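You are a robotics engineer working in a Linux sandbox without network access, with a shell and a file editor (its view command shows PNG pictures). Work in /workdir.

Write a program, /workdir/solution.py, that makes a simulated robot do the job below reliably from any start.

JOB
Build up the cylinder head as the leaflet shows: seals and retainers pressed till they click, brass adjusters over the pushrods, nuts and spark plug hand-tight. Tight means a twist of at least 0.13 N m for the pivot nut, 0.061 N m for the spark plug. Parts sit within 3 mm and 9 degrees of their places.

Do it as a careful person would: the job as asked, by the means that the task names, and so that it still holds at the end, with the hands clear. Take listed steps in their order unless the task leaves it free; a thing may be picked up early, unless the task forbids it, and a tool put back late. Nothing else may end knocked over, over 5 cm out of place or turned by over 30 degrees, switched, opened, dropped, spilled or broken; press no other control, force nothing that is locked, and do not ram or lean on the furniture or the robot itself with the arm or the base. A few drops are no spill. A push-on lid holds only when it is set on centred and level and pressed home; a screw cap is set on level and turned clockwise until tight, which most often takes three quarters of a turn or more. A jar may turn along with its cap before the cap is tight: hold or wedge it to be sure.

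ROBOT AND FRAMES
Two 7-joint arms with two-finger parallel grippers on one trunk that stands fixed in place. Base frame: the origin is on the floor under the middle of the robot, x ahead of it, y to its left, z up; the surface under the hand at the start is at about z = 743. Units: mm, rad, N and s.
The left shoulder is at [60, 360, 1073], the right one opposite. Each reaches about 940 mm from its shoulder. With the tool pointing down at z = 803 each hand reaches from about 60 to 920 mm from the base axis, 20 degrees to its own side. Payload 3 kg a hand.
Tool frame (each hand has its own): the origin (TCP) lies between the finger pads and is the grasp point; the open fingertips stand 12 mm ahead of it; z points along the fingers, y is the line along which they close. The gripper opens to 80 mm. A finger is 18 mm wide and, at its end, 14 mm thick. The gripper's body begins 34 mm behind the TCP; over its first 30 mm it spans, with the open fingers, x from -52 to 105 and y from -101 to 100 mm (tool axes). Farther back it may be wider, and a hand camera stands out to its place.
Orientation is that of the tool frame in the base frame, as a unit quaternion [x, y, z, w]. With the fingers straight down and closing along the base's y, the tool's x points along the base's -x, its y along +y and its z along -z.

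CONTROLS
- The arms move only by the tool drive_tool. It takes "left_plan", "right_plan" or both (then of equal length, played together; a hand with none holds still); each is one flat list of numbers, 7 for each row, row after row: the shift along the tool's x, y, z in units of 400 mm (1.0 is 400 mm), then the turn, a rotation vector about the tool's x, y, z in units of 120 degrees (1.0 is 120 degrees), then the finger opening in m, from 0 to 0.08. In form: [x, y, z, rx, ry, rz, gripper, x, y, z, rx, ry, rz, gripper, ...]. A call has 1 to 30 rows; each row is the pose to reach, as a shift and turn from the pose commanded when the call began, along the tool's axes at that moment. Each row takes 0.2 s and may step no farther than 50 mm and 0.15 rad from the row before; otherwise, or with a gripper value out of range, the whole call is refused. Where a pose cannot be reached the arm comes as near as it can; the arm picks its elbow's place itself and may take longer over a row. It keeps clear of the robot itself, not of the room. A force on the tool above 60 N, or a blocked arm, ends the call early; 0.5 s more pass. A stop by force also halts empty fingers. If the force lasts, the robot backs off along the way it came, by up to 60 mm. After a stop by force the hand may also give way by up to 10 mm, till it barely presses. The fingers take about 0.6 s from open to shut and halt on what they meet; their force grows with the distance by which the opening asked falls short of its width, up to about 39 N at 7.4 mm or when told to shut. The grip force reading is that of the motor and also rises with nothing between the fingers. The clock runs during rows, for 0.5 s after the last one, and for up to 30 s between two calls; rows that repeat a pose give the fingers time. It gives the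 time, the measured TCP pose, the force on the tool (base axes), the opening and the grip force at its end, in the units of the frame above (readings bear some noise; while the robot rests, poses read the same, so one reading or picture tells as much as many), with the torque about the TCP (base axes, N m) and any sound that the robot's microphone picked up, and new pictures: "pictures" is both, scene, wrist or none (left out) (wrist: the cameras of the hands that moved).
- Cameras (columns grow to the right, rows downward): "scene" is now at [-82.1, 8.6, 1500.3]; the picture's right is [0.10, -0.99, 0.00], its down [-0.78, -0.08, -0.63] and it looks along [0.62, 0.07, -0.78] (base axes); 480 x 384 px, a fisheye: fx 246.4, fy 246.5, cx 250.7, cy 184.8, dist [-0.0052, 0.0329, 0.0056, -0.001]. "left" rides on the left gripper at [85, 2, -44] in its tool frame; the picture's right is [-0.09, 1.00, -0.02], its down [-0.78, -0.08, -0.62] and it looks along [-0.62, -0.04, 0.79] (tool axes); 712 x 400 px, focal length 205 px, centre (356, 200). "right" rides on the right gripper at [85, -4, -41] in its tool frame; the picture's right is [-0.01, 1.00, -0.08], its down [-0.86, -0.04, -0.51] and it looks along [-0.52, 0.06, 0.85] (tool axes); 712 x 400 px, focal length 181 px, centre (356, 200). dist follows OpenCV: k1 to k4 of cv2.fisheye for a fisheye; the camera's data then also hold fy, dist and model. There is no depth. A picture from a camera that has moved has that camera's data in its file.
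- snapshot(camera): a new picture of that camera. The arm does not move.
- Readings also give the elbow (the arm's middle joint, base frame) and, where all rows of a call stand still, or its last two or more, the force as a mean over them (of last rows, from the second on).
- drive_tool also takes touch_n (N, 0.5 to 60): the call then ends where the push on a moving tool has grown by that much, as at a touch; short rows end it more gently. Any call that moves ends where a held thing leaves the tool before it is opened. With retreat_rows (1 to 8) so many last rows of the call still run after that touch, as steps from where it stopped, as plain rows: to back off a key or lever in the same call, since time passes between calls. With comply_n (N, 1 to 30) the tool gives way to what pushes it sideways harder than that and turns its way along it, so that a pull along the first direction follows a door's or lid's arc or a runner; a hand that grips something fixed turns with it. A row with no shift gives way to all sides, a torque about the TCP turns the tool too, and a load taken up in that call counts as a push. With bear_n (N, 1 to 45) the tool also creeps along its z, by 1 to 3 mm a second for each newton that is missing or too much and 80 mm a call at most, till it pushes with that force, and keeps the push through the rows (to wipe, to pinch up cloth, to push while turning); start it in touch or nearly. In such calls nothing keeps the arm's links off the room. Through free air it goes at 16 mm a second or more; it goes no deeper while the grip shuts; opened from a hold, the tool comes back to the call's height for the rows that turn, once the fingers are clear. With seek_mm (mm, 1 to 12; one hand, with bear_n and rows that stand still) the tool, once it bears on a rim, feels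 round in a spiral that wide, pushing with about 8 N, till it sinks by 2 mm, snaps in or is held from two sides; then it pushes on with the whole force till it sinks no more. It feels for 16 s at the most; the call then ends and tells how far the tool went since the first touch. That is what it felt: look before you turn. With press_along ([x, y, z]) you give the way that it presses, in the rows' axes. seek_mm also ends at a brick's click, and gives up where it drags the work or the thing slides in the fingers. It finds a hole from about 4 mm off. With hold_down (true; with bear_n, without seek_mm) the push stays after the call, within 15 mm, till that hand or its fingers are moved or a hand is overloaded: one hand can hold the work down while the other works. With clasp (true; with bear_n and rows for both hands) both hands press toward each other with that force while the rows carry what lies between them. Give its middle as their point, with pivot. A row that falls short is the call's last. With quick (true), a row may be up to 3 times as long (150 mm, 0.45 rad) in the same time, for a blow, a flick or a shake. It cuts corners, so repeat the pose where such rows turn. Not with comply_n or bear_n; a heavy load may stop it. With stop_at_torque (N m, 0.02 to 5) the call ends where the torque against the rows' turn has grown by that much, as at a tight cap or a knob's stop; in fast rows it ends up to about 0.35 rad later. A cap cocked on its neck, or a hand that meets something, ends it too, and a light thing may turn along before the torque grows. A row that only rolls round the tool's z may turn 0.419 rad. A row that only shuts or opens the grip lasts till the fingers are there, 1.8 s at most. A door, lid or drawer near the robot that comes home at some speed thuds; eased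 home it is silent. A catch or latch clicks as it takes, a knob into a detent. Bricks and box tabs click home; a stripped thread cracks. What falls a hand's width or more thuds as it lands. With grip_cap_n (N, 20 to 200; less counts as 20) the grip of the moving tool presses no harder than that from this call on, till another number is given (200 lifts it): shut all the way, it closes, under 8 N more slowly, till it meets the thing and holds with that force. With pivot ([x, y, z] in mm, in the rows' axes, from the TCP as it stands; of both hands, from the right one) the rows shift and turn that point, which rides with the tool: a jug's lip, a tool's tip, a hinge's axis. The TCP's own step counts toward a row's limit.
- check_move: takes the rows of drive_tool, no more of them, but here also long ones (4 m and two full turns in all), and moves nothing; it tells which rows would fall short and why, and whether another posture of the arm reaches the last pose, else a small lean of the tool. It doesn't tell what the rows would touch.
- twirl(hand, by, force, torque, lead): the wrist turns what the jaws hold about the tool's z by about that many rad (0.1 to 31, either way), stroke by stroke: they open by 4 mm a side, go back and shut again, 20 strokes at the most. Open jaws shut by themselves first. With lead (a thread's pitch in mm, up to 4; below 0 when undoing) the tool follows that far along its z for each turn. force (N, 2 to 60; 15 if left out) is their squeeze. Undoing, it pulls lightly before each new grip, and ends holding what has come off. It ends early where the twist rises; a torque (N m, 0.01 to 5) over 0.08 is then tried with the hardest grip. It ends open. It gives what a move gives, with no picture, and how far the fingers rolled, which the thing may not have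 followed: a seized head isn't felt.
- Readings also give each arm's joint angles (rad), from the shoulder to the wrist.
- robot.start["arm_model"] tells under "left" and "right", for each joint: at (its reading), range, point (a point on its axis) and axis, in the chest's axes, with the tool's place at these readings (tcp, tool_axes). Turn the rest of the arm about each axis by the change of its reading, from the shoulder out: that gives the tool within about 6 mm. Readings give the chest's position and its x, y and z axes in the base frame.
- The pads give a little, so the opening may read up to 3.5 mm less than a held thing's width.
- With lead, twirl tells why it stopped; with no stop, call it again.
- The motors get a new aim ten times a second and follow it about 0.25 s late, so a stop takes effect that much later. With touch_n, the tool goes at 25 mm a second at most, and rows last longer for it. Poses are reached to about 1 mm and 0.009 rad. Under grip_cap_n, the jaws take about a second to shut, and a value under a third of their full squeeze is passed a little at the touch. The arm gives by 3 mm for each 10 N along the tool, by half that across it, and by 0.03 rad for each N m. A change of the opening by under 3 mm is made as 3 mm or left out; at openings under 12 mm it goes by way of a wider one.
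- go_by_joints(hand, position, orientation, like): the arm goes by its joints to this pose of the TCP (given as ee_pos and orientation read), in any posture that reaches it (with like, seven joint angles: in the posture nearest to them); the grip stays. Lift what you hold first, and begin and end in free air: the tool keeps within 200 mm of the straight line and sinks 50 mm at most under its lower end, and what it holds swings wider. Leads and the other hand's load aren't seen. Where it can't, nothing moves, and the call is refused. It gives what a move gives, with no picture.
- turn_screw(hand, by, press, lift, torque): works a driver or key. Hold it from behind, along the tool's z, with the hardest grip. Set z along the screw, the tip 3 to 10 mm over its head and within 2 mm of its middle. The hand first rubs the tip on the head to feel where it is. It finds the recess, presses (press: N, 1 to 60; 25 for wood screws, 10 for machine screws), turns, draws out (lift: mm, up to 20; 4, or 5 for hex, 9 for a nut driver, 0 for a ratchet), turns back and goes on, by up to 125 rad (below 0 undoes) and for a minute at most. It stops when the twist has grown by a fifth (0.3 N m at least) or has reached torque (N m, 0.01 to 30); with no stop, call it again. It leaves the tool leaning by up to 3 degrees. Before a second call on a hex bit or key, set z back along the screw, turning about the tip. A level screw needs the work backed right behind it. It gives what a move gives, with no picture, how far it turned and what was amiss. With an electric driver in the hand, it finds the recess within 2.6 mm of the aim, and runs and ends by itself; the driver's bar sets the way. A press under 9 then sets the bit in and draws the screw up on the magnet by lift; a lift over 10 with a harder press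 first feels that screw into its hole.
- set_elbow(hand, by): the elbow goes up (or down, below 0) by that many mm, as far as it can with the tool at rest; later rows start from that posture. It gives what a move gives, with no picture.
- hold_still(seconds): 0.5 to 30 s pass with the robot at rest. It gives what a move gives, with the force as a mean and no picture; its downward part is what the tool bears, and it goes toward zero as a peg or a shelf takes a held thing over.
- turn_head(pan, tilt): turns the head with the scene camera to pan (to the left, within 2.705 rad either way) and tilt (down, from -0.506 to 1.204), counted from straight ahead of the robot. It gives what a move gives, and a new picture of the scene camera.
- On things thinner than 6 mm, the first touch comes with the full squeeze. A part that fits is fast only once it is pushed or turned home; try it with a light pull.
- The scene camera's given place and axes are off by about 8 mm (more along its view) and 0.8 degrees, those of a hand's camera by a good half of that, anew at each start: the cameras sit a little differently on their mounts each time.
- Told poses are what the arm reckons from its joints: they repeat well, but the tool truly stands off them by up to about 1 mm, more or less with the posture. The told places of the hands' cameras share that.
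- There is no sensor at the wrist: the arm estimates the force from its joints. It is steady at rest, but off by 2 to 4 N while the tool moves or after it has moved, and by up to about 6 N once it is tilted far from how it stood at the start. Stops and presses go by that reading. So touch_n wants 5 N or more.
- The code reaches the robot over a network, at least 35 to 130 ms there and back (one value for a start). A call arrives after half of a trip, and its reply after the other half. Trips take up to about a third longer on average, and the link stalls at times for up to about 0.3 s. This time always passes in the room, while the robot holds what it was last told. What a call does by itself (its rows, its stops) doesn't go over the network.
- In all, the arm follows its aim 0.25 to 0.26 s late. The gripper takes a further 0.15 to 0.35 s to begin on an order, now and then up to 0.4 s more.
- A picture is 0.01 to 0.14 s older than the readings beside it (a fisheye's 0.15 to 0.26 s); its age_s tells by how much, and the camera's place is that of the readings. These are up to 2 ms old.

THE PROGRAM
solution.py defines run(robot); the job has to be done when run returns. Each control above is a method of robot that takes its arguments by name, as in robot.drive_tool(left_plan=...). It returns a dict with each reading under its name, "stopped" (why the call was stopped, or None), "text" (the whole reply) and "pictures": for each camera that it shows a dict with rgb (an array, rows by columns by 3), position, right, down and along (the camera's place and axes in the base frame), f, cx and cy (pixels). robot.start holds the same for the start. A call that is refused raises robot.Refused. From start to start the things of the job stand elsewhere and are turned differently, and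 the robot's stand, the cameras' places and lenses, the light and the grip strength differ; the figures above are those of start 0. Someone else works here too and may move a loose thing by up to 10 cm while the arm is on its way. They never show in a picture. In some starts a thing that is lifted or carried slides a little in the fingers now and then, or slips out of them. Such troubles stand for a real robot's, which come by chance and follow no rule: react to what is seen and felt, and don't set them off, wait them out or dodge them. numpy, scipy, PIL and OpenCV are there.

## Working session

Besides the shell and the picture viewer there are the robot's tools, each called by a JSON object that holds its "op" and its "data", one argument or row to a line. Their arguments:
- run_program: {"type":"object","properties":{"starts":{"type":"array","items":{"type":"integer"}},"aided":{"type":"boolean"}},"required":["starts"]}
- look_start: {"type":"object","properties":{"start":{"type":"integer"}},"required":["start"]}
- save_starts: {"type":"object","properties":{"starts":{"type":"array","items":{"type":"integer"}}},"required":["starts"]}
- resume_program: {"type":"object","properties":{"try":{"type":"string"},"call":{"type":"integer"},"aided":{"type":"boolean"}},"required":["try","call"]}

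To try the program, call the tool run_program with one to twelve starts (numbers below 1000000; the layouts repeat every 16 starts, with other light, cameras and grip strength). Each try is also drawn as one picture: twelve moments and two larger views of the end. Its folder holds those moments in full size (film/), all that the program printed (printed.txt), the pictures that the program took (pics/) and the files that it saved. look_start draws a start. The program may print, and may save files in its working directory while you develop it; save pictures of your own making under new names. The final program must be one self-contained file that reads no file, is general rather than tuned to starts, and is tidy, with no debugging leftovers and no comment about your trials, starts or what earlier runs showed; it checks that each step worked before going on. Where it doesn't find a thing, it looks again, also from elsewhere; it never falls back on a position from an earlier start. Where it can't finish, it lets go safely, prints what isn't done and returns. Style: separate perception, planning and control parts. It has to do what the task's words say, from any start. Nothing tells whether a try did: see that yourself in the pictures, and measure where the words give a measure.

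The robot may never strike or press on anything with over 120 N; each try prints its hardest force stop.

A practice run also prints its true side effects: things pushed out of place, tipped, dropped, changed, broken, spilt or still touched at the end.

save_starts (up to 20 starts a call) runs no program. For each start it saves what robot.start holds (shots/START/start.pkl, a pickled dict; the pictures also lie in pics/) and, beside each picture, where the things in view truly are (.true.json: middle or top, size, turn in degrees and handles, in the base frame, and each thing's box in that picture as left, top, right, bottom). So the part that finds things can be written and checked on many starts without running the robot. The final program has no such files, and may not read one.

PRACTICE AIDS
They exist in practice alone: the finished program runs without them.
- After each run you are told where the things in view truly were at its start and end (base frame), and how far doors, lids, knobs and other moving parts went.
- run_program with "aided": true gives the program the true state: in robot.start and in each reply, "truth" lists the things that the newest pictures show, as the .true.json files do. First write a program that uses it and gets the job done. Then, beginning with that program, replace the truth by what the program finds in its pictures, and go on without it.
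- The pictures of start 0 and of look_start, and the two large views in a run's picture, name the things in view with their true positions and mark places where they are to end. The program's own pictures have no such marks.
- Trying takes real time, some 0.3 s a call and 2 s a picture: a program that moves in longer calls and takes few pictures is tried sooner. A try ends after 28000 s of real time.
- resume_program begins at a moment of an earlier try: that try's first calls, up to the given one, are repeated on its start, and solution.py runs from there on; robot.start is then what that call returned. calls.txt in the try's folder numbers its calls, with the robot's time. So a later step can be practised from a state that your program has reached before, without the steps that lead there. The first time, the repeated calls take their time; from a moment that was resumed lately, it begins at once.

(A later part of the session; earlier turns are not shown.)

```bash
cd /workdir && cat src/a_geometry.py src/b_models.py
```

```text
import itertools
from collections import Counter
from contextlib import suppress
from dataclasses import dataclass, field, replace
from functools import cache, cached_property

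import cv2
import numpy as np
from scipy import ndimage
from scipy.spatial.transform import Rotation

# ======================================================================================
# Geometry
# ======================================================================================

X, Y, Z = np.eye(3)
DOWN = np.diag([-1.0, 1.0, -1.0])
HANDS = ("left", "right")
rad = np.radians
norm = np.linalg.norm


def turn(vector):
    return cv2.Rodrigues(np.asarray(vector, float))[0]


def turn_vector(matrix):
    return Rotation.from_matrix(matrix).as_rotvec()


def unit(v):
    return v / (norm(v, axis=-1, keepdims=True) + 1e-12)


def wrap(angle, period=2 * np.pi):
    return (angle + period / 2) % period - period / 2


def heading(v):
    return np.arctan2(v[1], v[0])


def shares(length, step):
    return np.linspace(0, 1, int(np.ceil(length / step)) + 1)


def circle(count):
    angles = np.arange(count) * 2 * np.pi / count
    return np.c_[np.cos(angles), np.sin(angles)]


class Pose:
    """A rigid placement: position p and axes R (as columns)."""

    def __init__(self, p=(0, 0, 0), R=None):
        self.p = np.array(p, float)
        self.R = np.eye(3) if R is None else R

    def __matmul__(self, other):
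        return Pose(self.p + self.R @ other.p, self.R @ other.R)

    def inverse(self):
        return Pose(-self.R.T @ self.p, self.R.T)

    def apply(self, points):
        return np.asarray(points) @ self.R.T + self.p

    def local(self, points):
        return (np.asarray(points) - self.p) @ self.R

    def shifted(self, by):
        return Pose(self.p + by, self.R)

    def turned(self, vector):
        return Pose(self.p, turn(vector) @ self.R)

    def at_height(self, z):
        return Pose([self.p[0], self.p[1], z], self.R)

    def toward(self, other, share):
        spin = turn_vector(other.R @ self.R.T)
        return Pose(self.p + share * (other.p - self.p), turn(share * spin) @ self.R)


class Solid:
    """An upright convex piece of a model between the heights z0 and z1.

    edges names what shows in pictures: t(op rim), b(ottom rim), s(ides).
    """

    SKIN = 0.25

    def __init__(self, z0, z1, edges, paint):
        self.z0, self.z1, self.edges, self.paint = z0, z1, edges, paint

    def entry(self, origin, rays, skin=0.0):
        """Ray parameter at which each ray enters the solid shrunk by skin; inf if never."""
        dz = np.where(abs(rays[:, 2]) < 1e-9, 1e-9, rays[:, 2])
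        a, b = (self.z0 + skin - origin[2]) / dz, (self.z1 - skin - origin[2]) / dz
        near, far = self.span(origin[:2], rays[:, :2], skin)
        near = np.maximum(near, np.minimum(a, b))
        far = np.minimum(far, np.maximum(a, b))
        return np.where((near < far) & (far > 0), near, np.inf)

    def distance(self, points):
        side = self.side_distance(points[:, :2])
        cap = np.maximum(self.z0 - points[:, 2], points[:, 2] - self.z1)
        outside = np.hypot(np.maximum(side, 0), np.maximum(cap, 0))
        return outside + np.minimum(np.maximum(side, cap), 0)

    def shell(self, step):
        """Points on the solid's surface, about step apart."""
        ring = [a + np.outer(shares(norm(b - a), step)[1:], b - a)
                for a, b in zip(self.corners, np.roll(self.corners, -1, 0))]
        ring = np.concatenate(ring)
        across = (a + (b - a) * shares(b - a, step) for a, b in zip(ring.min(0), ring.max(0)))
        cap = np.array(list(itertools.product(*across)))
        cap = cap[self.side_distance(cap) < -step / 3]
        levels = [(ring, self.z0 + k * (self.z1 - self.z0)) for k in shares(self.z1 - self.z0, step)]
        levels += [(cap, self.z0), (cap, self.z1)]
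        return np.concatenate([np.c_[xy, np.full(len(xy), z)] for xy, z in levels])

    @cached_property
    def hull(self):
        return self.shell(40)

    def uprights(self, corners, step):
        count = min(30, max(1, int((self.z1 - self.z0) / step)))
        z = self.z0 + (self.z1 - self.z0) * (np.arange(count) + 0.5) / count
        points = np.array([[x, y, h] for x, y in corners for h in z])
        return points, np.tile(Z, (len(points), 1))


class Round(Solid):
    """A cylinder; rings are radii of further circles on its top, such as a bore."""

    def __init__(self, r, z0, z1, at=(0, 0), rings=(), edges="tbs", paint="metal"):
        super().__init__(z0, z1, edges, paint)
        self.r, self.at, self.rings = r, np.array(at, float), rings
        self.corners = self.at + r * circle(12)

    def span(self, origin, rays, skin):
        o = origin - self.at
        a = (rays * rays).sum(1) + 1e-12
        b = rays @ o
        root = np.sqrt(np.maximum(b * b - a * (o @ o - (self.r - skin) ** 2), 0))
        return (-b - root) / a, (-b + root) / a

    def side_distance(self, xy):
        return norm(xy - self.at, axis=1) - self.r

    def lines(self, eye, step):
        circles = [(r, self.z1) for r in self.rings]
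        circles += [(self.r, z) for e, z in (("t", self.z1), ("b", self.z0)) if e in self.edges]
        for r, z in circles:
            cos, sin = circle(4 * max(3, int(1.6 * r / step))).T
            yield np.c_[self.at + r * np.c_[cos, sin], 0 * cos + z], np.c_[-sin, cos, 0 * cos]
        away = eye[:2] - self.at
        if "s" in self.edges and norm(away) > 2 * self.r:
            a = heading(away) + np.array([-1, 1]) * np.arccos(self.r / norm(away))
            yield self.uprights(self.at + self.r * np.c_[np.cos(a), np.sin(a)], step)


class Prism(Solid):
    """A prism over a convex outline that runs counter-clockwise."""

    def __init__(self, corners, z0, z1, edges="tbs", paint="metal"):
        super().__init__(z0, z1, edges, paint)
        self.corners = np.array(corners, float)
        self.sides = np.roll(self.corners, -1, 0) - self.corners
        self.normals = unit(self.sides[:, ::-1] * [1, -1])
        self.offsets = (self.normals * self.corners).sum(1)

    def span(self, origin, rays, skin):
        rate = rays @ self.normals.T
        rate = np.where(abs(rate) < 1e-9, 1e-9, rate)
        t = (self.offsets - skin - self.normals @ origin) / rate
        return np.where(rate < 0, t, -np.inf).max(1), np.where(rate > 0, t, np.inf).min(1)

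    def side_distance(self, xy):
        return (xy @ self.normals.T - self.offsets).max(1)

    def lines(self, eye, step):
        for e, z in (("t", self.z1), ("b", self.z0)):
            for corner, side in zip(self.corners, self.sides) if e in self.edges else ():
                count = min(24, max(1, int(norm(side) / step)))
                xy = corner + np.outer((np.arange(count) + 0.75) / (count + 0.5), side)
                yield np.c_[xy, np.full(count, z)], np.tile([*unit(side), 0], (count, 1))
        facing = self.normals @ eye[:2] > self.offsets
        if "s" in self.edges and facing.any():
            yield self.uprights(self.corners[facing != np.roll(facing, 1)], step)


def box(x0, x1, y0, y1, z0, z1, **look):
    (x0, x1), (y0, y1) = sorted((x0, x1)), sorted((y0, y1))
    return Prism([(x0, y0), (x1, y0), (x1, y1), (x0, y1)], z0, z1, **look)


def hexagon(flats, z0, z1, at=(0, 0), **look):
    """A hexagonal prism with corners on the x axis and flats facing along y."""
    return Prism(circle(6) * flats / np.sqrt(3) + at, z0, z1, **look)


@dataclass
class Body:
    """Solids, scaled and placed."""

    solids: list
    pose: Pose
    scale: float = 1.0

    def place(self, points):
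        return self.pose.apply(np.asarray(points) * self.scale)

    def local(self, points):
        return self.pose.local(points) / self.scale

    def entries(self, eye, points, skin=0.0):
        """Per solid, the share of the way from eye to each point at which it is met."""
        origin = self.local(eye)
        rays = self.local(points) - origin
        return np.array([s.entry(origin, rays, skin) for s in self.solids])

    def hides(self, eye, points, skin=Solid.SKIN):
        return (self.entries(eye, points, skin) < 1).any(0)

    def distance(self, points):
        local = self.local(points)
        return np.min([s.distance(local) for s in self.solids], 0) * self.scale

    @cached_property
    def hull(self):
        return self.place(np.concatenate([s.hull for s in self.solids]))

    def outline(self, eye, step):
        """Model points and tangents on the edges that the body shows to an eye."""
        lines = [np.zeros((2, 0, 3))] + [line for s in self.solids for line in s.lines(self.local(eye), step)]
        points, tangents = (np.concatenate(part) for part in zip(*lines))
        shown = ~self.hides(eye, self.place(points))
        return points[shown], tangents[shown]


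# ======================================================================================
# Models: nominal shapes in mm. The kit's size at hand is measured as one scale factor.
# ======================================================================================

# Head frame: origin on the deck between the studs, x toward the pushrods, z up.
DECK_HEIGHT = 82.6
BOARD_TOP = -64.2
SIDES = (22.0, -22.0)
VALVE_X, PUSHROD_X, PLUG_Y = -26.0, 26.0, -76.0
VALVE_TOP, STUD_TOP, GUIDE_TOP, BOSS_TOP = 39.3, 58.5, 5.5, -0.7

FINGER_TIP = 12.0
PAINTS = ("table", "wood", "metal", "black", "brass", "green", "blue", "white")


def head_solids():
    solids = [
        box(-74.8, 74.8, -130.4, 98.2, -DECK_HEIGHT + 0.5, BOARD_TOP, paint="wood"),
        box(-47, 47, -51, 51, BOARD_TOP, 0, edges=""),
        box(-62.2, 62.2, -50.6, 67.9, BOARD_TOP + 8, -13.4, edges="t"),
        box(-22.5, 22.5, -94, -50, BOARD_TOP, -20.9, edges=""),
        Round(14.8, -20.9, BOSS_TOP, (0, PLUG_Y), rings=(7.4,), edges="ts"),
    ]
    for y in SIDES:
        valve, stud, guide = (VALVE_X, y), (0, y), (PUSHROD_X, y)
        solids += [
            Round(6.25, 0, 2.8, valve, paint="brass"),
            Round(4.15, 2.8, 26, valve, edges="s"),
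            Round(2.7, 26, VALVE_TOP - 0.3, valve, edges="ts"),
            hexagon(10.7, 0, 2.8, stud, edges="b", paint="black"),
            Round(4.73, 2.8, 40, stud, edges="ts", paint="black"),
            Round(2.88, 40, STUD_TOP - 0.5, stud, edges="ts", paint="black"),
            Round(7.45, 0, GUIDE_TOP, guide),
            hexagon(12, 0, 5.3, (1.5 * y, 0), paint="black"),
        ]
    screws = itertools.product((-63.1, 63.1), (-119.2, 87))
    return solids + [Round(3.85, BOARD_TOP, BOARD_TOP + 0.8, at, edges="t") for at in screws]


HEAD = head_solids()

# Rack frame: origin on the table under the block's middle, y along the block.
RACK = [
    box(-18, 18, -75, 75, 2, 32, edges="ts", paint="wood"),
    box(-18, 18, -88, 88, 0, 2, edges="t", paint="wood"),
    Round(7.6, 31.5, 32, (0, -52), edges="t", paint="black"),
]

# Leaflet frame: origin in the middle of its front foot, x to the rear, y up, z along the foot.
LEAFLET = [Prism([(0, 0), (182, 0), (146, 250), (144, 250)], -198, 198)]
LEAFLET_FACE = [Prism([(0, 0), (1, 0), (145, 250), (144, 250)], -198, 198)]
LEAFLET_FOOT = [Prism([(0, 0), (1, 0), (0.5, 0.5)], -150, 150, edges="s")]

# Table frame: origin in the middle of the top's front edge, x toward the wall with its window sill.
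TABLE = [box(0, 650, -500, 500, -1, 0, edges="t")]
WALL = [box(546, 640, -760, 760, 0, 200), box(630, 780, -760, 760, 0, 900)]

# Part frames: origin in the middle of the underside as fitted, z up; a rocker's adjuster at +x.
SHAPES = {
    "seal": [Round(6.2, 0, 10.7, rings=(4.4,), paint="green")],
    "spring": [Round(10.25, 0, 26.3, rings=(7.3,), paint="blue")],
    "retainer": [Round(10.75, 0, 8.2, rings=(3.1,), paint="brass")],
    "pushrod": [Round(3, 0, 89.5, edges="ts")],
    "rocker": [
        box(-22, 33, -8, 8, 0, 11, paint="black"),
        Prism([(-33, -4.3), (-22, -8), (-22, 8), (-33, 4.3)], 3, 11, paint="black"),
        Round(4, 10.5, 11, edges="t", paint="black"),
        hexagon(9, 11, 15, (26, 0), paint="brass"),
        Round(2, 15, 18, (26, 0), edges="", paint="brass"),
    ],
    "nut": [hexagon(13.8, 0, 12.8), Round(3.35, 12.3, 12.8, edges="t", paint="black")],
    "plug": [
        Round(7, 0, 12, edges="bs", paint="black"),
        Round(10.3, 12, 20, edges="bs"),
        hexagon(20.6, 20, 30),
        Round(6.5, 30, 61, edges="ts", paint="white"),
        Round(2.9, 61, 70, edges="ts"),
    ],
}


def finger_pads(opening):
    """The dark pads and their white backs, in the tool frame."""
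    h = opening / 2
    return [box(-8.75, 8.75, k * (h + a), k * (h + b), -6, 9.5)
            for k in (-1, 1) for a, b in ((0, 9.2), (9.2, 14.3))]


def fingers(opening, tip=FINGER_TIP):
    h = opening / 2
    pieces = ((9, 0, 14.3, -6.5, tip), (10, 8, 21, -15, -6), (11, 11, 27, -35, -15))
    return [box(-w, w, k * (h + a), k * (h + b), z0, z1) for k in (-1, 1) for w, a, b, z0, z1 in pieces]


def hand_screen(opening):
    """What of the hand its own camera has in front of it."""
    return [box(-24, 24, -101, 101, -100, -34), *fingers(opening, 10)]


PALM = [box(-18, 18, -101, 101, -42, -34), box(-20.5, 20.5, -102, 102, -52, -42),
        box(-23, 23, -103, 103, -110, -52), Round(27, -80, -62), Round(32, -110, -80),
        box(-52, -20, -18, 18, -84, -44)]
CAMERA_CASE = box(-15, 15, -14, 14, -28, -2)
WRIST = [Round(46, -120, -110), box(-46, 46, -86, 86, -175, -120), Round(56, -262, -175)]
```

```bash
cd /workdir && cat src/g_plan.py src/h_arm.py
```

```text
# ======================================================================================
# Planning: room and routes
# ======================================================================================

SNUG, TIGHT, ROOMY, WIDE = 1, 2, 6, 16
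LOW_CARRY = 45.0


class Relief:
    """The height of whatever stands highest, on a millimetre grid over the bench."""

    HALF = np.array([520, 760])

    def __init__(self, bench, bodies, ground=None):
        self.frame, self.level, self.grown = bench.head.pose.at_height(0), bench.level, {}
        self.heights = np.full(2 * self.HALF, self.level, np.float32) if ground is None else ground.heights.copy()
        for body in bodies:
            xs, ys = (np.arange(cells.min() - 1, cells.max() + 2) for cells in self.cells(body.hull))
            spots = self.frame.apply(grid(xs - self.HALF[0], ys - self.HALF[1], self.level))
            entry = body.entries(body.pose.at_height(self.level + 1e5).p, spots.reshape(-1, 3)).min(0)
            tops = self.level + 1e5 * (1 - np.minimum(entry, 1)).reshape(len(xs), len(ys))
            self.heights[np.ix_(xs, ys)] = np.maximum(self.heights[np.ix_(xs, ys)], tops)

    def cells(self, points):
        cells = np.rint(self.frame.local(points)[:, :2]).astype(int) + self.HALF
        return tuple(np.clip(cells, 1, 2 * self.HALF - 2).T)

    def headroom(self, points, margin):
        """How far the points could sink before one comes on anything within margin beside it."""
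        if margin not in self.grown:
            self.grown[margin] = cv2.dilate(self.heights, np.ones((2 * margin + 1,) * 2, np.uint8))
        return (points[:, 2] - self.grown[margin][self.cells(points)]).min()


@cache
def fixed_relief(bench):
    return Relief(bench, bench.fixed)


@cache
def finger_points(opening):
    """Points on the fingers, but for their very tips, which may come down to the ground."""
    return np.concatenate([solid.shell(4.5) for solid in fingers(opening, FINGER_TIP - 3)])


def hand_points(camera):
    """Points on the palm, the wrist and the camera with its stalk, in the tool frame."""
    case = camera.apply(CAMERA_CASE.shell(6))
    stalk = np.linspace((35, 0, -92), case.mean(0), 12)[:, None] + 9 * np.r_[np.eye(3), -np.eye(3)]
    shells = [s.shell(6) for s in PALM] + [s.shell(14) for s in WRIST]
    return np.concatenate([case, stalk.reshape(-1, 3), *shells])


def steps_along(way, length=14.0, angle=0.12):
    """Stances along a way, with both its ends."""
    return [way[0]] + [a.toward(b, share) for a, b in zip(way, way[1:])
                       for share in shares(max(norm(b.p - a.p) / length, a.angle_to(b) / angle), 1.0)[1:]]


class Room:
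    """Tells how much room a hand and its load have on the bench as it is, but for one part."""

    FOREARM = Round(70, -75, 0).shell(20)

    def __init__(self, bench, cameras, but=None):
        self.relief = Relief(bench, bench.part_bodies(but), fixed_relief(bench))
        self.bodies = {hand: hand_points(camera) for hand, camera in cameras.items()}

    def headrooms(self, hand, stance, opening, margin, held=None):
        pose = stance.pose
        yield self.relief.headroom(pose.apply(finger_points(round(opening))), margin)
        for thinning in (23, 1):
            yield self.relief.headroom(pose.apply(self.bodies[hand][::thinning]), margin) - min(margin, ROOMY)
        yield self.relief.headroom(wrist_of(hand, pose) + self.FOREARM, WIDE)
        if held:
            yield self.relief.headroom(pose.apply(held.shell), margin)

    def admits(self, hand, stance, opening, margin, rise=0.0, held=None):
        """Whether the hand can come straight down to a stance from rise above it."""
        return (all(room >= 0 for room in self.headrooms(hand, stance, opening, margin, held))
                and in_reach(hand, stance) and in_reach(hand, stance.moved(Z * rise)))

    def safe_height(self, hand, stance, opening, held):
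        """The lowest height at which the hand may travel through the place of a stance, straddling nothing."""
        lowest = stance.pose.apply(held.shell if held else [Z * FINGER_TIP])[:, 2].min()
        between = self.relief.headroom(stance.pose.apply(finger_points(0)), WIDE)
        spare = min(between, *self.headrooms(hand, stance, opening, WIDE, held)) - WIDE
        return stance.p[2] - min(spare, lowest - self.relief.level - LOW_CARRY)

    def routes(self, hand, a, b, opening, held):
        middle = a.toward(b, 0.5)
        inward = unit((SHOULDER[hand] - middle.p) * [1, 1, 0])
        for detour in [[]] + [[middle.moved(by * inward)] for by in (110, 220, -110)]:
            path = steps_along([a, *detour, b])
            heights = np.array([self.safe_height(hand, s, opening, held) for s in path])
            low, top = max(a.p[2], heights[0] + 2), heights.max()
            start = path[max(np.argmax(heights > low) - 2, 0)] if held and not detour else a
            way = [a.at_height(low), start.at_height(low)] * (start is not a)
            way += [start.at_height(max(low, top))] + [s.at_height(max(s.p[2], top)) for s in (*detour, b)]
            yield [*way, b]

    def route(self, hand, a, b, opening, held=None):
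        """Stances from a up, across and down to b, as well in reach as can be. A load stays low while it can."""
        tried = []
        for way in self.routes(hand, a, b, opening, held):
            tried.append((-sum(not in_reach(hand, s, slack=8) for s in steps_along(way)), way))
            if tried[-1][0] == 0:
                break
        return best_scored(tried)[1]


# ======================================================================================
# Control: one arm
# ======================================================================================

TOUCH = 7.0


class Setback(Exception):
    """A step went wrong in a way that a fresh look and another try may mend."""


class FellShort(Setback):
    """A move through what seemed free air did not arrive."""


def eased_rows(a, b, stride):
    """Stances from a to b, no more than stride apart, that start and end gently."""
    needed = max(norm(b.p - a.p) / stride, a.angle_to(b) / 0.135)
    if needed < 1e-3:
        return []
    for count in itertools.count(1):
        steps = np.minimum(np.minimum(np.arange(count) + 1, count - np.arange(count)), 3) / 3
        steps = np.maximum(steps, min(1, 2 / stride))
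        if steps.sum() >= needed:
            return [a.toward(b, share) for share in np.cumsum(steps) / steps.sum()]


class Arm:
    """Drives a hand through stances; keeps track of the pose last commanded and of what it holds."""

    def __init__(self, robot, hand):
        self.robot, self.hand = robot, hand
        self.reply = robot.start
        self.asked = self.opening
        self.held, self.held_width = None, 0.0
        self.clicks = 0
        self.fix = np.zeros(6)
        self.mounts = []
        self.accept_pose()

    def reading(self, name):
        return self.reply[f"{self.hand}_{name}"]

    @property
    def pose(self):
        axes = Rotation.from_quat(self.reading("orientation")).as_matrix()
        return Pose(self.reading("ee_pos"), axes)

    @property
    def measured(self):
        return stance_of(self.hand, self.pose, self.reading("joint angles")[6])

    @property
    def opening(self):
        return min(float(self.reading("opening")), 80.0)

    @property
    def force(self):
        return np.array(self.reading("ft_force"), float)

    @property
    def lost_its_load(self):
        return self.held is not None and self.opening < min(self.held_width - 3, 0.6 * self.held_width)

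    @property
    def mount(self):
        """The camera's told place in the tool frame."""
        axes = Rotation.from_matrix([m.R for m in self.mounts]).mean().as_matrix()
        return Pose(np.mean([m.p for m in self.mounts], 0), axes)

    def accept_pose(self):
        """Take the measured pose for the commanded one, after a call that moved by itself."""
        self.aim, self.stance = self.pose, self.measured

    def order(self, control, **arguments):
        try:
            self.reply = control(**arguments)
        except self.robot.Refused as refusal:
            raise Setback(f"the robot refused ({refusal})") from refusal
        self.clicks += any(sound in str(self.reply.get("heard")) for sound in ("snap", "click"))

    def plan_for(self, poses):
        """The rows for these poses, with a turn that grows on smoothly past half a circle."""
        numbers, spin = [], np.zeros(3)
        for pose in poses:
            step = self.aim.inverse() @ pose
            short = turn_vector(step.R)
            long = short - 2 * np.pi * unit(short)
            spin = short if norm(short - spin) <= norm(long - spin) else long
            numbers += [*(step.p / 400), *(spin / rad(120)), self.asked / 1000]
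        return {f"{self.hand}_plan": [float(n) for n in numbers]}

    def can_follow(self, way):
        rows = [stance.pose for stance in steps_along([self.stance, *way], 600, 1.3)[1:31]]
        try:
            return "every row is in reach" in self.robot.check_move(**self.plan_for(rows))["text"]
        except self.robot.Refused:
            return False

    def rows_along(self, way, stride):
        return [row for a, b in zip((self.stance, *way), way) for row in eased_rows(a, b, stride)] or [way[-1]]

    def play(self, rows, picture=False, **options):
        plan = self.plan_for(row.pose for row in rows)
        self.order(self.robot.drive_tool, **plan, pictures="wrist" if picture else "none", **options)
        stopped, reached = self.reply["stopped"], self.pose.p
        if stopped and "row's line" not in stopped:
            self.accept_pose()
        else:
            ends = steps_along([self.stance, *rows], 0.2) if stopped else rows[-1:]
            self.stance = min(ends, key=lambda stance: norm(stance.p - reached))
            self.aim = self.stance.pose
        if self.lost_its_load:
            raise Setback(f"the {self.held.kind} slipped out of the fingers")
        return stopped

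    def straighten(self):
        """Turn a hand that a stop has left aslant back to its stance."""
        slant = norm(turn_vector(self.aim.R.T @ self.stance.pose.R))
        if slant > 0.06:
            poses = (self.aim.toward(self.stance.pose, share) for share in shares(slant, 0.1))
            self.order(self.robot.drive_tool, **self.plan_for(poses))
            self.accept_pose()

    def drive(self, rows, opening=None, picture=False, **options):
        """Play any number of rows; gives why they were stopped, or None."""
        self.straighten()
        self.asked = self.asked if opening is None else opening
        while rows:
            batch = list(itertools.takewhile(lambda row: self.stance.angle_to(row) < 3, rows[:30]))
            rows = rows[len(batch):]
            if self.play(batch, picture and not rows, **options):
                break
        return self.reply["stopped"]

    def go(self, *way, stride=45, opening=None, picture=False):
        """Move through free air."""
        stopped = self.drive(self.rows_along(way, stride) + [way[-1]] * picture, opening, picture)
        miss = way[-1].pose.inverse() @ self.pose
        if norm(self.force) < 2 * TOUCH:
            self.aim = self.aim.toward(self.pose, 1.0 if norm(miss.p) > 2.5 else 0.3)
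        if stopped or norm(miss.p) > 10 or norm(turn_vector(miss.R)) > 0.1:
            self.accept_pose()
            raise FellShort(f"a move fell short ({stopped})")

    def feel(self, *way, stride=4, picture=False):
        """Move slowly till something is touched; gives the distance that is left."""
        self.drive(self.rows_along(way, stride), picture=picture, touch_n=TOUCH)
        return norm(way[-1].p - self.pose.p)

    def bear_down(self, rows, **options):
        """Play rows while pressing lightly on what is under the hand; gives why they were stopped, or None."""
        stopped = self.drive(rows, bear_n=9, press_along=[float(n) for n in -self.aim.R[2]], **options)
        self.accept_pose()
        return stopped

    def insert(self, height, near):
        """Lower the held part, feeling round for its stem or bore; gives whether it came near the height."""
        for width in (3, 5, 0):
            self.feel(self.stance.at_height(height - 4), stride=3)
            if self.pose.p[2] - height < near:
                return True
            if width:
                near += 1.5 * ("held from two sides" in str(self.bear_down([self.stance] * 8, seek_mm=width)))
        return False

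    def nudge(self, start, end):
        """Come down to start and go along the ground to end, pushing with the held rod or dragging with the
        fingertips; gives how far that went."""
        if self.feel(start, stride=5) > 4:
            return 0.0
        if self.held is None:
            self.feel(start.moved(-5 * Z), stride=1)
            self.bear_down(self.rows_along([end.at_height(self.stance.p[2])], 3))
        else:
            height = self.pose.p[2] + 2 * bool(self.reply["stopped"] or self.force[2] > TOUCH)
            self.feel(start.at_height(height), end.at_height(height), stride=5)
        return norm((self.pose.p - start.p)[:2])

    def press(self, limit, depth):
        """Push down, giving way sideways, till a click, the limit of force or the depth; then ease off."""
        clicks, floor = self.clicks, self.stance.moved(-Z * depth)
        self.feel(floor, stride=3)
        idle = self.force
        for _ in range(22):
            if self.clicks > clicks or self.force[2] > limit or self.pose.p[2] < floor.p[2]:
                break
            step = min(3.0, (limit + 3 - self.force[2]) / 4.5)
            if self.play([self.stance.moved((self.force - idle) * [0.1, 0.1, 0] - Z * step)]):
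                break
        self.play([replace(self.stance, p=self.pose.p + Z * rise) for rise in (-2, 0, 0)])

    def twirl(self, by, torque, lead):
        """Screw in what stands between the fingers; gives the turn made and whether it came tight."""
        self.order(self.robot.twirl, hand=self.hand, by=float(by), force=60, torque=torque, lead=float(lead))
        self.asked = self.opening
        self.accept_pose()
        return abs(float(self.reply.get("fingers rolled", 0))), "torque asked" in str(self.reply["stopped"])

    def close_gently(self, width):
        """Close by small steps on something that cannot give way, and let the hand give way instead."""
        for opening in np.arange(width + 2, width - 5, -3):
            self.drive([self.stance] * 3, opening=opening, comply_n=5)
            self.accept_pose()

    def shut(self):
        self.drive([self.stance] * 2, opening=0.0, picture=True)
        self.held_width = self.opening

    def release(self, opening, rows=2):
        self.held = None
        if norm(self.pose.p - self.aim.p) > 1.5:
            self.play([replace(self.stance, p=self.pose.p)])
        self.drive([self.stance] * rows, opening=min(opening, 80.0))

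    def raise_elbow(self):
        """Keep the arm from drifting, move by move, into a twisted posture."""
        if abs(self.reading("joint angles")[2]) > 0.4:
            with suppress(Setback):
                self.order(self.robot.set_elbow, hand=self.hand, by=250)
                self.accept_pose()

    @property
    def flipped(self):
        return abs(self.reading("joint angles")[4]) > 2

    def swing_to(self, stance):
        """Go to a stance by the joints, into a posture like the one at the start."""
        self.order(self.robot.go_by_joints, hand=self.hand, position=stance.p.tolist(),
                   orientation=Rotation.from_matrix(stance.pose.R).as_quat().tolist(),
                   like=list(self.robot.start[f"{self.hand}_joint angles"]))
        self.accept_pose()

    def view(self):
        """The hand camera's picture of the present moment."""
        if self.hand not in (self.reply.get("pictures") or {}):
            self.reply = {**self.reply, "pictures": self.robot.snapshot(camera=self.hand)["pictures"]}
        picture = self.reply["pictures"][self.hand]
        self.mounts.append(self.pose.inverse() @ told_camera(picture))
        return View(self.hand, picture, self.mount, self.fix, self.opening)
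```

```bash
cd /workdir && cat src/i_crew.py; cat src/e_sight.py
```

```text
# ======================================================================================
# Control: getting about and looking round
# ======================================================================================

TRANSIT_HEIGHT = 1075.0


class Impasse(Exception):
    """The job cannot be taken any further."""


class Crew:
    """Moves the two arms over the bench, one at a time, and finds out what is where."""

    def __init__(self, robot):
        self.arms = {hand: Arm(robot, hand) for hand in HANDS}
        self.arm = self.arms["left"]
        self.bench = None
        self.failures = []  # stances that did not work; one that is listed twice is not tried again
        self.tour_shifts = itertools.cycle([(0, 0, 0), (60, 0, 0), (0, 90, 0), (0, -90, 0), (-50, 0, 0)])

    @property
    def cameras(self):
        return {hand: arm.mount @ Pose(arm.fix[:3]) for hand, arm in self.arms.items()}

    @property
    def clicks(self):
        return sum(arm.clicks for arm in self.arms.values())

    def planner(self, part=None):
        return Planner(self.bench, self.cameras, part, self.arm.hand)

    def use(self, hand):
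        """Make a hand the working one, with the other out of its way. Both are empty."""
        if self.arm.flipped:
            self.unwind()
        for arm in self.arms.values():
            if arm.hand != hand and norm(arm.stance.p - rest_stance(arm.hand).p) > 20:
                self.arm = arm
                self.travel(rest_stance(arm.hand))
        self.arm = self.arms[hand]
        return self.arm

    def unwind(self):
        """Take an arm whose wrist has flipped over high up, and swing it back to rest."""
        with suppress(Setback):
            self.arm.go(self.arm.stance.at_height(TRANSIT_HEIGHT), stride=25)
        if self.arm.pose.p[2] > TRANSIT_HEIGHT - 40:
            with suppress(Setback):
                self.arm.swing_to(rest_stance(self.arm.hand))

    def travel(self, goal, opening=None, picture=False):
        arm = self.arm
        if self.bench is None:
            way = [arm.stance.at_height(TRANSIT_HEIGHT), goal.at_height(TRANSIT_HEIGHT), goal]
        else:
            widest = max(arm.opening, opening or 0)
            way = Room(self.bench, self.cameras).route(arm.hand, arm.stance, goal, widest, arm.held)
        try:
            arm.go(*way, opening=opening, picture=picture)
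        except FellShort:
            self.failures += [goal, goal]
            raise
        if not arm.held:
            arm.raise_elbow()

    def look(self, stance, opening=None):
        self.travel(stance, opening, picture=True)
        return self.arm.view()

    def rise(self):
        """Lift the hand straight up, clear of everything near it."""
        arm = self.arm
        height = Room(self.bench, self.cameras).safe_height(arm.hand, arm.stance, 80, arm.held)
        arm.go(arm.stance.at_height(max(height, arm.stance.p[2])), stride=25)

    def first_followable(self, options):
        """The first (grasp, stance, ...) for which the robot confirms that it can get to both."""
        room, refusals = Room(self.bench, self.cameras), Counter()
        for option in itertools.islice(options, 200):
            grasp, stance = option[:2]
            key = grasp.hand, round(4 * grasp.stance.yaw), round(4 * stance.yaw)
            barred = any(sum(map(s.resembles, self.failures)) >= 2 for s in (grasp.stance, stance))
            if refusals[key] < 2 and refusals.total() < 30 and not barred:
                arm = self.use(grasp.hand)
                way = room.route(arm.hand, arm.stance, grasp.stance, grasp.opening)
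                if arm.can_follow(way + room.route(arm.hand, grasp.stance, stance, grasp.opening, grasp.held)):
                    return option
                refusals[key] += 1
        return None

    def tour(self, head):
        """Views of the whole table from both hands, from other places each time."""
        views, shift = [], head.pose.R @ next(self.tour_shifts)
        for hand in sorted(HANDS, key=lambda h: h != self.arm.hand):
            arm = self.use(hand)
            for index, stance in enumerate(survey_stances(hand, adjusted(head, shift))):
                (arm.go if index and not self.bench else self.travel)(stance, opening=80, picture=True)
                views.append(arm.view())
        return views

    def overviews(self):
        """Pairs of views from high up: first from where the hands are, then from elsewhere."""
        yield [arm.view() for arm in self.arms.values()]
        for x, y in ((430, 60), (430, 300), (600, 160)):
            yield [self.look(Stance(np.array([x, y * SIDE[self.use(hand).hand], TRANSIT_HEIGHT]), 0.0), 80)
                   for hand in HANDS]

    def survey(self, kinds):
        for views in self.overviews():
            guess = find_head(views)
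            if guess:
                views += self.tour(guess)
                self.bench = find_bench(views, guess)
            if self.bench:
                self.bench.loose = find_parts(views, self.bench, kinds, tumbled=False)
                return
        raise Impasse("the cylinder head was not found")

    def search(self, kinds, near=None):
        """Look for missing parts round the place where one was last seen, then all over the table."""
        bench = self.bench
        if near is not None:
            hand = min(HANDS, key=lambda h: norm(near - SHOULDER[h]) - 120 * (h == self.arm.hand))
            self.use(hand)
            views = [self.look(stance, 80) for stance in self.planner().search_stances(hand, near)]
            found = find_parts(views, bench, kinds, tumbled=True, near=near)
            bench.loose += found
            if found:
                return
        bench.loose += find_parts(self.tour(bench.head), bench, kinds, tumbled=True)


# ======================================================================================
# Perception: taking stock, and close looks
# ======================================================================================

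LARGEST_FIRST = ("plug", "rocker", "spring", "retainer", "seal", "nut", "pushrod")


def find_bench(views, guess):
    """The fixed things and the table, or None; this also corrects the cameras' mounts."""
    for hand in HANDS:
        own = [view for view in views if view.hand == hand]
        own[0].fix[:3] = mount_shift(own)
    support, head = calibrate(views, search_head(views, guess)[1])
    if support < 0.35:
        return None
    return Bench(head, find_rack(views[2::2], head), find_leaflet(views, head), find_table(views, head))


def rests_of(kind, tumbled):
    """The axes with which a kind of part may be resting."""
    if kind in ("plug", "pushrod"):
        return [ON_SIDE]
    if kind == "rocker" and tumbled:
        return [np.eye(3), turn(X * np.pi / 2), turn(-X * np.pi / 2), turn(-Y * 0.12) @ turn(X * np.pi)]
    return [np.eye(3), ON_SIDE] if tumbled and kind in SQUAT else [np.eye(3)]


def find_parts(views, bench, kinds, tumbled, near=None):
    """Parts of the listed kinds that the bench does not know yet, near a point or all over the table.

    Near a point more evidence is asked for, as the true part may not be there to outdo a look-alike.
    """
    middle, reach = (bench.table.hull.mean(0), (350, 520)) if near is None else (near, (170, 170))
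    finder, found = Finder(bench.colours(views), bench, middle, reach), []
    if "pushrod" in kinds:
        known = bench.loose + bench.phantoms
        rods = [r for r in find_standing_rods(views, bench) if all(norm(r.middle - p.middle) > 12 for p in known)]
        found = rods[:kinds.count("pushrod")]
    for kind in LARGEST_FIRST:
        if count := kinds.count(kind) - sum(part.kind == kind for part in found):
            convincing = 0.14 if near is None else 0.33
            found += finder.find(kind, count, bench.loose + found, rests_of(kind, tumbled), convincing)
    return [replace(part, doubts=DOUBTS * tumbled) for part in found]


def other_rests(part):
    """The other ways in which a part that has fallen or been set down might rest at its place."""
    spot, yaw = [*part.middle[:2], part.shell[:, 2].min()], heading(part.level_axis)
    rests = rests_of("rocker", True) if part.kind == "rocker" else []
    if part.kind in SQUAT:
        rests = [turn(Z * rad(degrees)) @ ON_SIDE for degrees in range(-90, 90, 18)] + [np.eye(3)] * int(part.lying)
    return [resting(part.kind, spot, turn(Z * yaw) @ axes, part.body.scale) for axes in rests]


def sighted(views, part, bench):
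    """A loose part's exact place in close views, or None if it is not there."""
    others = bench.obstacles(but=part)
    if bench.is_on_head(part):
        return Part(part.kind, refit(views, part.body, (0.7, 0.7, 0.3), (2, 1.5), others)[1])
    if part.is_standing_rod:
        support, body = pin_down(views, part.kind, part.body, others, 3.5)
        return Part(part.kind, body) if support > 0.25 else None
    colours = bench.colours(views)

    def tried(guesses, slack):
        return [(support + colour / 4 - slack / 100, found) for guess in guesses
                for support, colour, found in appraisals(colours, part.kind, guess, others, slack)]

    results = tried([part.body], 5.5) + tried([part.body], 14)
    for _, found in results[:2 * bool(part.doubts)]:
        results += tried(other_rests(found), 5.6)
    return best_scored([(0.32, None), *results])[1]


def head_in_view(view, bench, *screens):
    """The head's place as one close view has it, which takes in the errors of the arm's present posture."""
    return refit([view], bench.head, (1, 1, 1), (2, 1.5), [part.body for part in (*bench.fitted, *screens)])[1]


def seen_on_head(view, bench, home):
    """The part that was fitted last, as it really sits at or over its home; None if it does not show."""
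    head = head_in_view(view, bench)
    others, error = [head] + [part.body for part in bench.fitted[:-1]], head.pose.p - bench.head.pose.p
    turns = {"nut": (0, -20, 20), "plug": (0, -20, 20), "rocker": (0, -9, 9, -18, 18)}.get(home.kind, (0,))
    results = [(0.38, None)]
    for rise, degrees in itertools.product((0, 3, 6, 9, 12), turns):
        guess = adjusted(home.body, np.append(error + Z * rise, rad(degrees)))
        support, body = refit([view], guess, (0.4, 0.4, 1, 0.1), (3, 1.5), others)
        if Trace(view, body, 2, others).shown > 0.25:
            results.append((support - 0.04 * (rise > 0), Part(home.kind, adjusted(body, -error))))
    return best_scored(results)[1]


def slid(held, values):
    """A held part shifted by values[:3] and swung by values[3] about the line between the pads."""
    return held.carried(Pose(6 * Z + values[:3], turn(Y * values[3])) @ Pose(-6 * Z))


def fit_held(view, held, prior, reaches):
    fit = fit_edges(lambda values: [(view, slid(held, values).carried(view.tool).body, None, ())], prior, reaches)
    return fit.support[0], slid(held, fit.values)


def squeezed(view, part):
    """A resting part, in the tool frame, after the pads have shut on it."""
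    held = squared_up(view.tool, part).carried(view.tool.inverse())
    return fit_held(view, held, (0.8, 0.4, 0.05, 1e-4), (2, 1.5))[1]


def shows_top_edge_on(view, part):
    """Whether the rims on a part's top merge into one line, which any straight edge would match."""
    top = part.body.place(2 * middle_of(part.kind))
    return abs(unit(view.camera().p - top) @ part.body.pose.R[:, 2]) < 0.15


def after_carrying(view, held):
    """The held part as it now lies between the pads; the same object if it has not slid."""
    support, _ = fit_held(view, held, (0.5, 0.3, 0.05, 1e-4), (2, 1.5))
    if support > 0.38:
        return held
    across = view.tool.R[:, 1]
    moves = lattice(span(2.1, 0.7), (0,), span(6.3, 0.7) + 4, axes=np.c_[np.cross(Z, across), across, -Z])
    swung = [slid(held, np.array([0, 0, 0, swing])).carried(view.tool) for swing in sorted(span(0.3, 0.075), key=abs)]
    swung[1:] = [part for part in swung[1:] if not shows_top_edge_on(view, part)]
    _, body = best_scored(search_edges([view], part.body, moves) for part in swung)
    better, moved = fit_held(view, Part(held.kind, body).carried(view.tool.inverse()), (0.8, 0.3, 0.8, 0.04), (2, 1.5))
    return moved if better > support + 0.18 else held
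```

```bash
cd /workdir && cat src/j_job.py
```

```text
# ======================================================================================
# Control: the job
# ======================================================================================

MOST_STEPS, MOST_REPEATS = 30, 5


class Fitter:
    """Fits the parts one by one, and checks each step before the next."""

    def __init__(self, robot):
        self.crew = Crew(robot)
        self.todo = list(PLACES)
        self.clicks, self.efforts, self.tight = 0, 0, False  # clicks before, and progress since, the last setting in
        self.last_seen = None  # of a part that has gone missing
        self.taken_from = None  # the stance at which the held part was gripped, and the level it stood on

    @property
    def bench(self):
        return self.crew.bench

    @property
    def arm(self):
        return self.crew.arm

    def loose(self, kind):
        return [part for part in self.bench.loose if part.kind == kind]

    def missing(self):
        known = Counter(part.kind for part in self.bench.loose + self.bench.fitted)
        return list((Counter(kind for kind, _ in PLACES) - known).elements())

    def is_fast(self, kind):
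        fitting = FITTINGS[kind]
        return self.tight if fitting.thread else self.crew.clicks > self.clicks or not fitting.straddle

    def build(self):
        self.crew.survey([kind for kind, _ in PLACES])
        if self.missing():
            self.crew.search(self.missing())
        while self.todo:
            self.persist(*self.todo[0])
            self.todo.pop(0)

    def persist(self, kind, spot):
        """Go on with a part, with a recovery after each setback, till it is done."""
        setbacks = Counter()
        for _ in range(MOST_STEPS):
            try:
                self.recover()
                if self.advance(kind, spot):
                    return
            except Setback as setback:
                print(f"{kind}: {setback}")
                setbacks[str(setback)] += 1
                if setbacks[str(setback)] > MOST_REPEATS:
                    break
        raise Impasse(f"the {kind} could not be fitted")

    def recover(self):
        """Come to an empty hand and to knowing where the parts are."""
        self.empty_hand()
        if self.last_seen is not None:
            near, self.last_seen = self.last_seen, None
            self.crew.search(self.missing(), near)

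    def empty_hand(self):
        """Put a part that is still held back where it was, or else on a free spot."""
        arm = self.arm
        if arm.lost_its_load:
            self.last_seen, arm.held = arm.pose.p, None
        if arm.held:
            home, level = self.taken_from
            self.crew.travel(home.moved(Z * 42))
            if arm.insert(home.p[2], 12):
                return self.let_go(level)
            for stance in self.crew.planner().set_downs(arm.hand, arm.held, arm.opening, home.tilt):
                return self.put_down(stance)
            raise Setback("there is no room to put it down")

    def advance(self, kind, spot):
        """Take the next step with a part; gives True once it is seen in its place and is fast."""
        if len(self.bench.fitted) + len(self.todo) == len(PLACES):
            self.fit(kind, spot)
            return False
        self.inspect(spot)
        if self.is_fast(kind):
            return True
        if self.efforts == 2:
            part = self.bench.fitted.pop()
            self.bench.loose.append(turned_over(part) if kind in SQUAT else part)
            raise Setback("it does not come fast; it may be upside down or cocked")
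        (self.tighten if FITTINGS[kind].thread else self.press_home)(kind, spot)
        self.efforts += 1
        return False

    def fit(self, kind, spot):
        """Set a part of the kind in at the spot, or else find one or make one easier to take."""
        if kind == "pushrod" and any(map(self.rake, self.hemmed_in())):
            return
        parts = list(filter(self.bench.is_on_head, self.loose(kind))) or self.loose(kind)
        planners = {part: self.crew.planner(part) for part in parts}
        for part, planner in planners.items():
            if way := self.crew.first_followable(planner.direct_ways(part, spot)):
                self.pick(part, way[0])
                self.set_in(spot, way[1].yaw)
                return
        if not parts:
            self.crew.search(self.missing())
            if not self.loose(kind):
                raise Setback("it is nowhere to be seen")
        elif not (any(self.relay(p, planners[p].relay_ways(p, spot)) for p in parts) or any(map(self.free, parts))):
            self.bench.loose = [p for p in self.bench.loose if p not in parts or self.bench.is_on_head(p)]
            raise Setback("it lies where the hands cannot get at it")

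    def hemmed_in(self):
        """The loose parts that no grasp reaches; they have to be raked out while a pushrod is still at hand."""
        return [part for part in self.bench.loose if not any(self.crew.planner(part).grasps(part))]

    def relay(self, part, ways):
        """Pick a part up and set it down again in one of these ways; gives whether that was possible."""
        if way := self.crew.first_followable(ways):
            self.pick(part, way[0])
            self.put_down(way[1])
        return bool(way)

    def free(self, part):
        """Get at a part: by raking or dragging it out, by clearing a neighbour away, or by a very close grip."""
        gaps = {p: p.body.distance(part.shell).min() for p in self.bench.loose if not (p is part or p.is_standing_rod)}
        close = [(p, (ROOMY, TIGHT)) for p in gaps if gaps[p] < 35]
        farther = [(p, (ROOMY, TIGHT)) for p in gaps if 35 <= gaps[p] < 110]
        moves = [*close, (part, [SNUG]), (part, [0]), *farther]
        return (self.rake(part) or self.drag(part)
                or any(self.relay(p, self.crew.planner(p).relays(p, margins=m)) for p, m in moves))

    def forget(self, part):
        self.bench.loose.remove(part)
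        self.last_seen = part.middle

    def look_at(self, part, views):
        """Correct a loose part's pose; a setback if it is gone, or so much turned that the plan is void."""
        before, seen = part.body.pose, sighted(views, part, self.bench)
        if seen is None:
            self.forget(part)
            raise Setback(f"the {part.kind} is not where it was")
        part.body = seen.body
        if norm(turn_vector(seen.body.pose.R @ before.R.T)) > 1:
            part.doubts = max(part.doubts - 1, 0)
            raise Setback(f"the {part.kind} lies another way")

    def pick(self, part, grasp):
        arm, planned = self.crew.use(grasp.hand), replace(part)
        views = [self.crew.look(grasp.stance.moved(Z * LOOK_RISE), grasp.opening)]
        self.look_at(part, views)
        stance = following(grasp.stance, planned, part)
        if arm.feel(stance.moved(Z * (LOOK_RISE - 10)), stance, stride=5, picture=True) > 3.5:
            self.abandon(part, grasp, "the fingers met something")
        views.append(arm.view())
        if part.doubts and part.kind in SQUAT:
            try:
                self.look_at(part, views)
            except Setback:
                self.crew.rise()
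                raise
        _, part.body = refit(views, part.body, (1, 1, 0.8), (2, 1.5), self.bench.obstacles(but=part))
        if self.bench.is_on_head(part):
            arm.close_gently(grasp.width)
        elif part.kind == "pushrod" and part.lying:
            arm.feel(stance.moved(-3.5 * Z), stride=1)
        arm.shut()
        if abs(arm.opening - grasp.width) > 3.5:
            self.bench.phantoms += [part] if part.is_standing_rod and arm.opening < 1 else []
            self.abandon(part, grasp, "the grip missed")
        self.bench.loose.remove(part)
        arm.held, self.taken_from = squeezed(arm.view(), part), (arm.stance, part.shell[:, 2].min())

    def abandon(self, part, grasp, reason):
        """Back out of a grasp that has failed; the part will be looked for afresh."""
        self.crew.failures.append(grasp.stance)
        if not self.bench.is_on_head(part):
            self.forget(part)
        self.arm.release(grasp.opening)
        self.crew.rise()
        raise Setback(reason)

    def put_down(self, stance):
        self.crew.travel(stance.moved(Z * 20))
        self.arm.feel(stance.moved(-Z * 8), stride=3)
        self.let_go(self.bench.level)

    def let_go(self, level):
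        """Release a part by degrees, so that a round one comes to rest between the pads and does not roll off."""
        arm = self.arm
        self.bench.loose.append(come_to_rest(arm.held.carried(arm.pose), level))
        arm.release(arm.opening + 5, rows=12)
        arm.release(arm.opening + 6)
        self.crew.rise()

    def line_up(self, spot, yaw):
        """Bring the held part just over its stem or bore; gives the stance that will seat it."""
        arm, head, fitting = self.arm, self.bench.head, FITTINGS[self.arm.held.kind]
        over = Z * ((fitting.mouth - fitting.seated) * head.scale + HOVER)
        for _ in range(2):
            seat = seat_stance(arm.hand, arm.held, head, spot, yaw)
            self.crew.travel(seat.moved(over + 14 * Z))
            arm.feel(seat.moved(over), picture=True)
            view, before = arm.view(), arm.held
            arm.held = after_carrying(view, before)
            if arm.held is before:
                break
            print(f"the {before.kind} has slid in the fingers")
            yaws = [stance.yaw for stance in self.crew.planner().seatings(arm.hand, arm.held, spot)]
            if not yaws:
                raise Setback("it sits awry in the fingers")
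            yaw = min(yaws, key=lambda other: abs(other - seat.yaw))
        seat = seat_stance(arm.hand, arm.held, head_in_view(view, self.bench, arm.held.carried(view.tool)), spot, yaw)
        arm.feel(seat.moved(over - 2 * Z), stride=1)
        return seat

    def set_in(self, spot, yaw):
        arm, kind = self.arm, self.arm.held.kind
        fitting, head = FITTINGS[kind], self.bench.head
        seat, went_in = self.line_up(spot, yaw), False
        self.clicks, self.efforts, self.tight = self.crew.clicks, 0, False
        with suppress(Setback):
            went_in = arm.insert(seat.p[2], min((fitting.mouth - fitting.seated) / 2 + 0.3, 5.0))
        if not (went_in or self.crew.clicks > self.clicks or arm.lost_its_load):
            raise Setback("it did not go in")
        self.bench.fitted.append(seated_part(head, kind, spot, fitting.seated))
        arm.release(fitting.width * head.scale + RELEASE)

    def inspect(self, spot):
        """Make sure by eye that the part that was set in last sits as it should by now."""
        bench, part, seen = self.bench, self.bench.fitted[-1], None
        fitting, fast = FITTINGS[part.kind], self.is_fast(part.kind)
        home = seated_part(bench.head, part.kind, spot, fitting.final)
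        due = home if fast else seated_part(bench.head, part.kind, spot, fitting.seated)
        self.crew.rise()
        for hand, stance in self.crew.planner().inspection_stances(home.middle, self.arm.stance.yaw):
            self.crew.use(hand)
            seen = seen_on_head(self.crew.look(stance, 50), bench, home) or seen
            if seen and sits_well(seen, due, 2.5 if fast else 5.5):
                part.body = due.body
                return
        if seen and fitting.thread:
            self.tight = False
            return
        bench.fitted.pop()
        if seen:
            bench.loose.append(seen)
            raise Setback("it sits askew or too high")
        self.last_seen = home.middle
        raise Setback("it is not on the head")

    def press_home(self, kind, spot):
        """Press on the part's top with both fingertips, till it clicks."""
        part, fitting, scale = self.bench.fitted[-1], FITTINGS[kind], self.bench.head.scale
        top, wide = [*spot, fitting.seated + 2 * middle_of(kind)[2]], fitting.straddle * scale + 9
        yaws = dict.fromkeys(HANDS, self.arm.stance.yaw)
        hand, stance = self.crew.planner(part).working_stance(self.bench.head.place(top), wide, yaws)
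        arm = self.crew.use(hand)
        head = head_in_view(self.crew.look(stance.moved(Z * 30), wide), self.bench)
        if arm.feel(replace(stance, p=head.place(top) + Z * (FINGER_TIP + 3))) > 4:
            raise Setback("the fingers met something")
        arm.release(fitting.straddle * scale + 1.2)
        arm.press(51, 8)

    def tighten(self, kind, spot):
        """Screw a nut or the plug down from above, till it is tight."""
        head, fitting, thread = self.bench.head, FITTINGS[kind], FITTINGS[kind].thread
        opening, tips = fitting.width * head.scale + 12, head.place([*spot, thread.tips])
        yaws = {hand: easy_yaw(hand, tips) for hand in HANDS}
        hand, stance = self.crew.planner(self.bench.fitted[-1]).working_stance(tips, opening, yaws)
        arm = self.crew.use(hand)
        head = head_in_view(self.crew.look(stance.moved(Z * 30), opening), self.bench)
        left, lead = fitting.seated - fitting.final, thread.pitch * head.scale
        for _ in range(6):
            tips = head.place([*spot, thread.tips + np.clip(left, 0, 2 * thread.pitch)])
            if arm.feel(replace(stance, p=tips + Z * FINGER_TIP)) > 4:
                raise Setback("the fingers met something")
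            turned, self.tight = arm.twirl(4 * np.pi, 1.6 * thread.tight, lead)
            left -= thread.pitch * turned / (2 * np.pi)
            if self.tight:
                arm.twirl(1.5, 2.2 * thread.tight, lead)
                return

    def rake(self, part):
        """Nudge a part out into the open with a pushrod, and put that back; gives whether that was possible."""
        if part.is_standing_rod or self.bench.is_on_head(part):
            return False
        planner = self.crew.planner(part)
        options = ((grasp, stroke[0], rod) for rod in self.bench.loose if rod.is_standing_rod
                   for grasp in self.crew.planner(rod).rod_grasps(rod)
                   if (stroke := planner.stroke(part, grasp.hand, grasp.held)))
        option = self.crew.first_followable(options)
        if option is None:
            return False
        grasp, lookout, rod = option
        self.pick(rod, grasp)
        self.coax_out(part, lookout)
        self.empty_hand()
        return True

    def drag(self, part):
        """Draw a pushrod that lies flat out into the open under the fingertips; gives whether that was possible."""
        if part.kind != "pushrod" or abs(part.uprightness) > 0.2:
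            return False
        planner, hands = self.crew.planner(part), sorted(HANDS, key=lambda hand: norm(part.middle - SHOULDER[hand]))
        option = self.crew.first_followable((Grasp(hand, stroke[0], 0, 0, None), stroke[1])
                                            for hand in hands if (stroke := planner.stroke(part, hand, None)))
        if option:
            self.crew.failures.append(option[0].stance)  # if the rod stays put, this is not repeated for ever
            self.coax_out(part, option[0].stance)
        return bool(option)

    def coax_out(self, part, lookout):
        """Look at a part and nudge it on, stroke by stroke, till there is room to grip it."""
        arm, planner, direction = self.arm, self.crew.planner(part), np.zeros(3)
        for _ in range(20):
            self.look_at(part, [self.crew.look(lookout.moved(Z * 30), 0)])
            stroke = not any(planner.grasps(part, [0], [ROOMY])) and planner.stroke(part, arm.hand, arm.held)
            if not stroke or (direction @ (stroke[1].p - stroke[0].p) < 0 and any(planner.grasps(part))):
                break
            start, lookout = stroke
            direction = unit(lookout.p - start.p)
            self.crew.travel(start.moved(Z * 30))
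            part.body = part.carried(Pose(max(arm.nudge(start, lookout) - 3, 0) * direction)).body

    def withdraw(self):
        """Put down what is still held, and take the hands away from the work."""
        if self.bench:
            with suppress(Setback, Impasse):
                self.empty_hand()
        with suppress(Setback):
            self.crew.travel(rest_stance(self.arm.hand))


def run(robot):
    fitter = Fitter(robot)
    try:
        fitter.build()
    except Exception as trouble:
        print(f"Stopped: {trouble!r}")
    fitter.withdraw()
    if fitter.todo:
        print("Not done:", ", ".join(kind for kind, _ in fitter.todo))
    else:
        print("The cylinder head is built up.")
```

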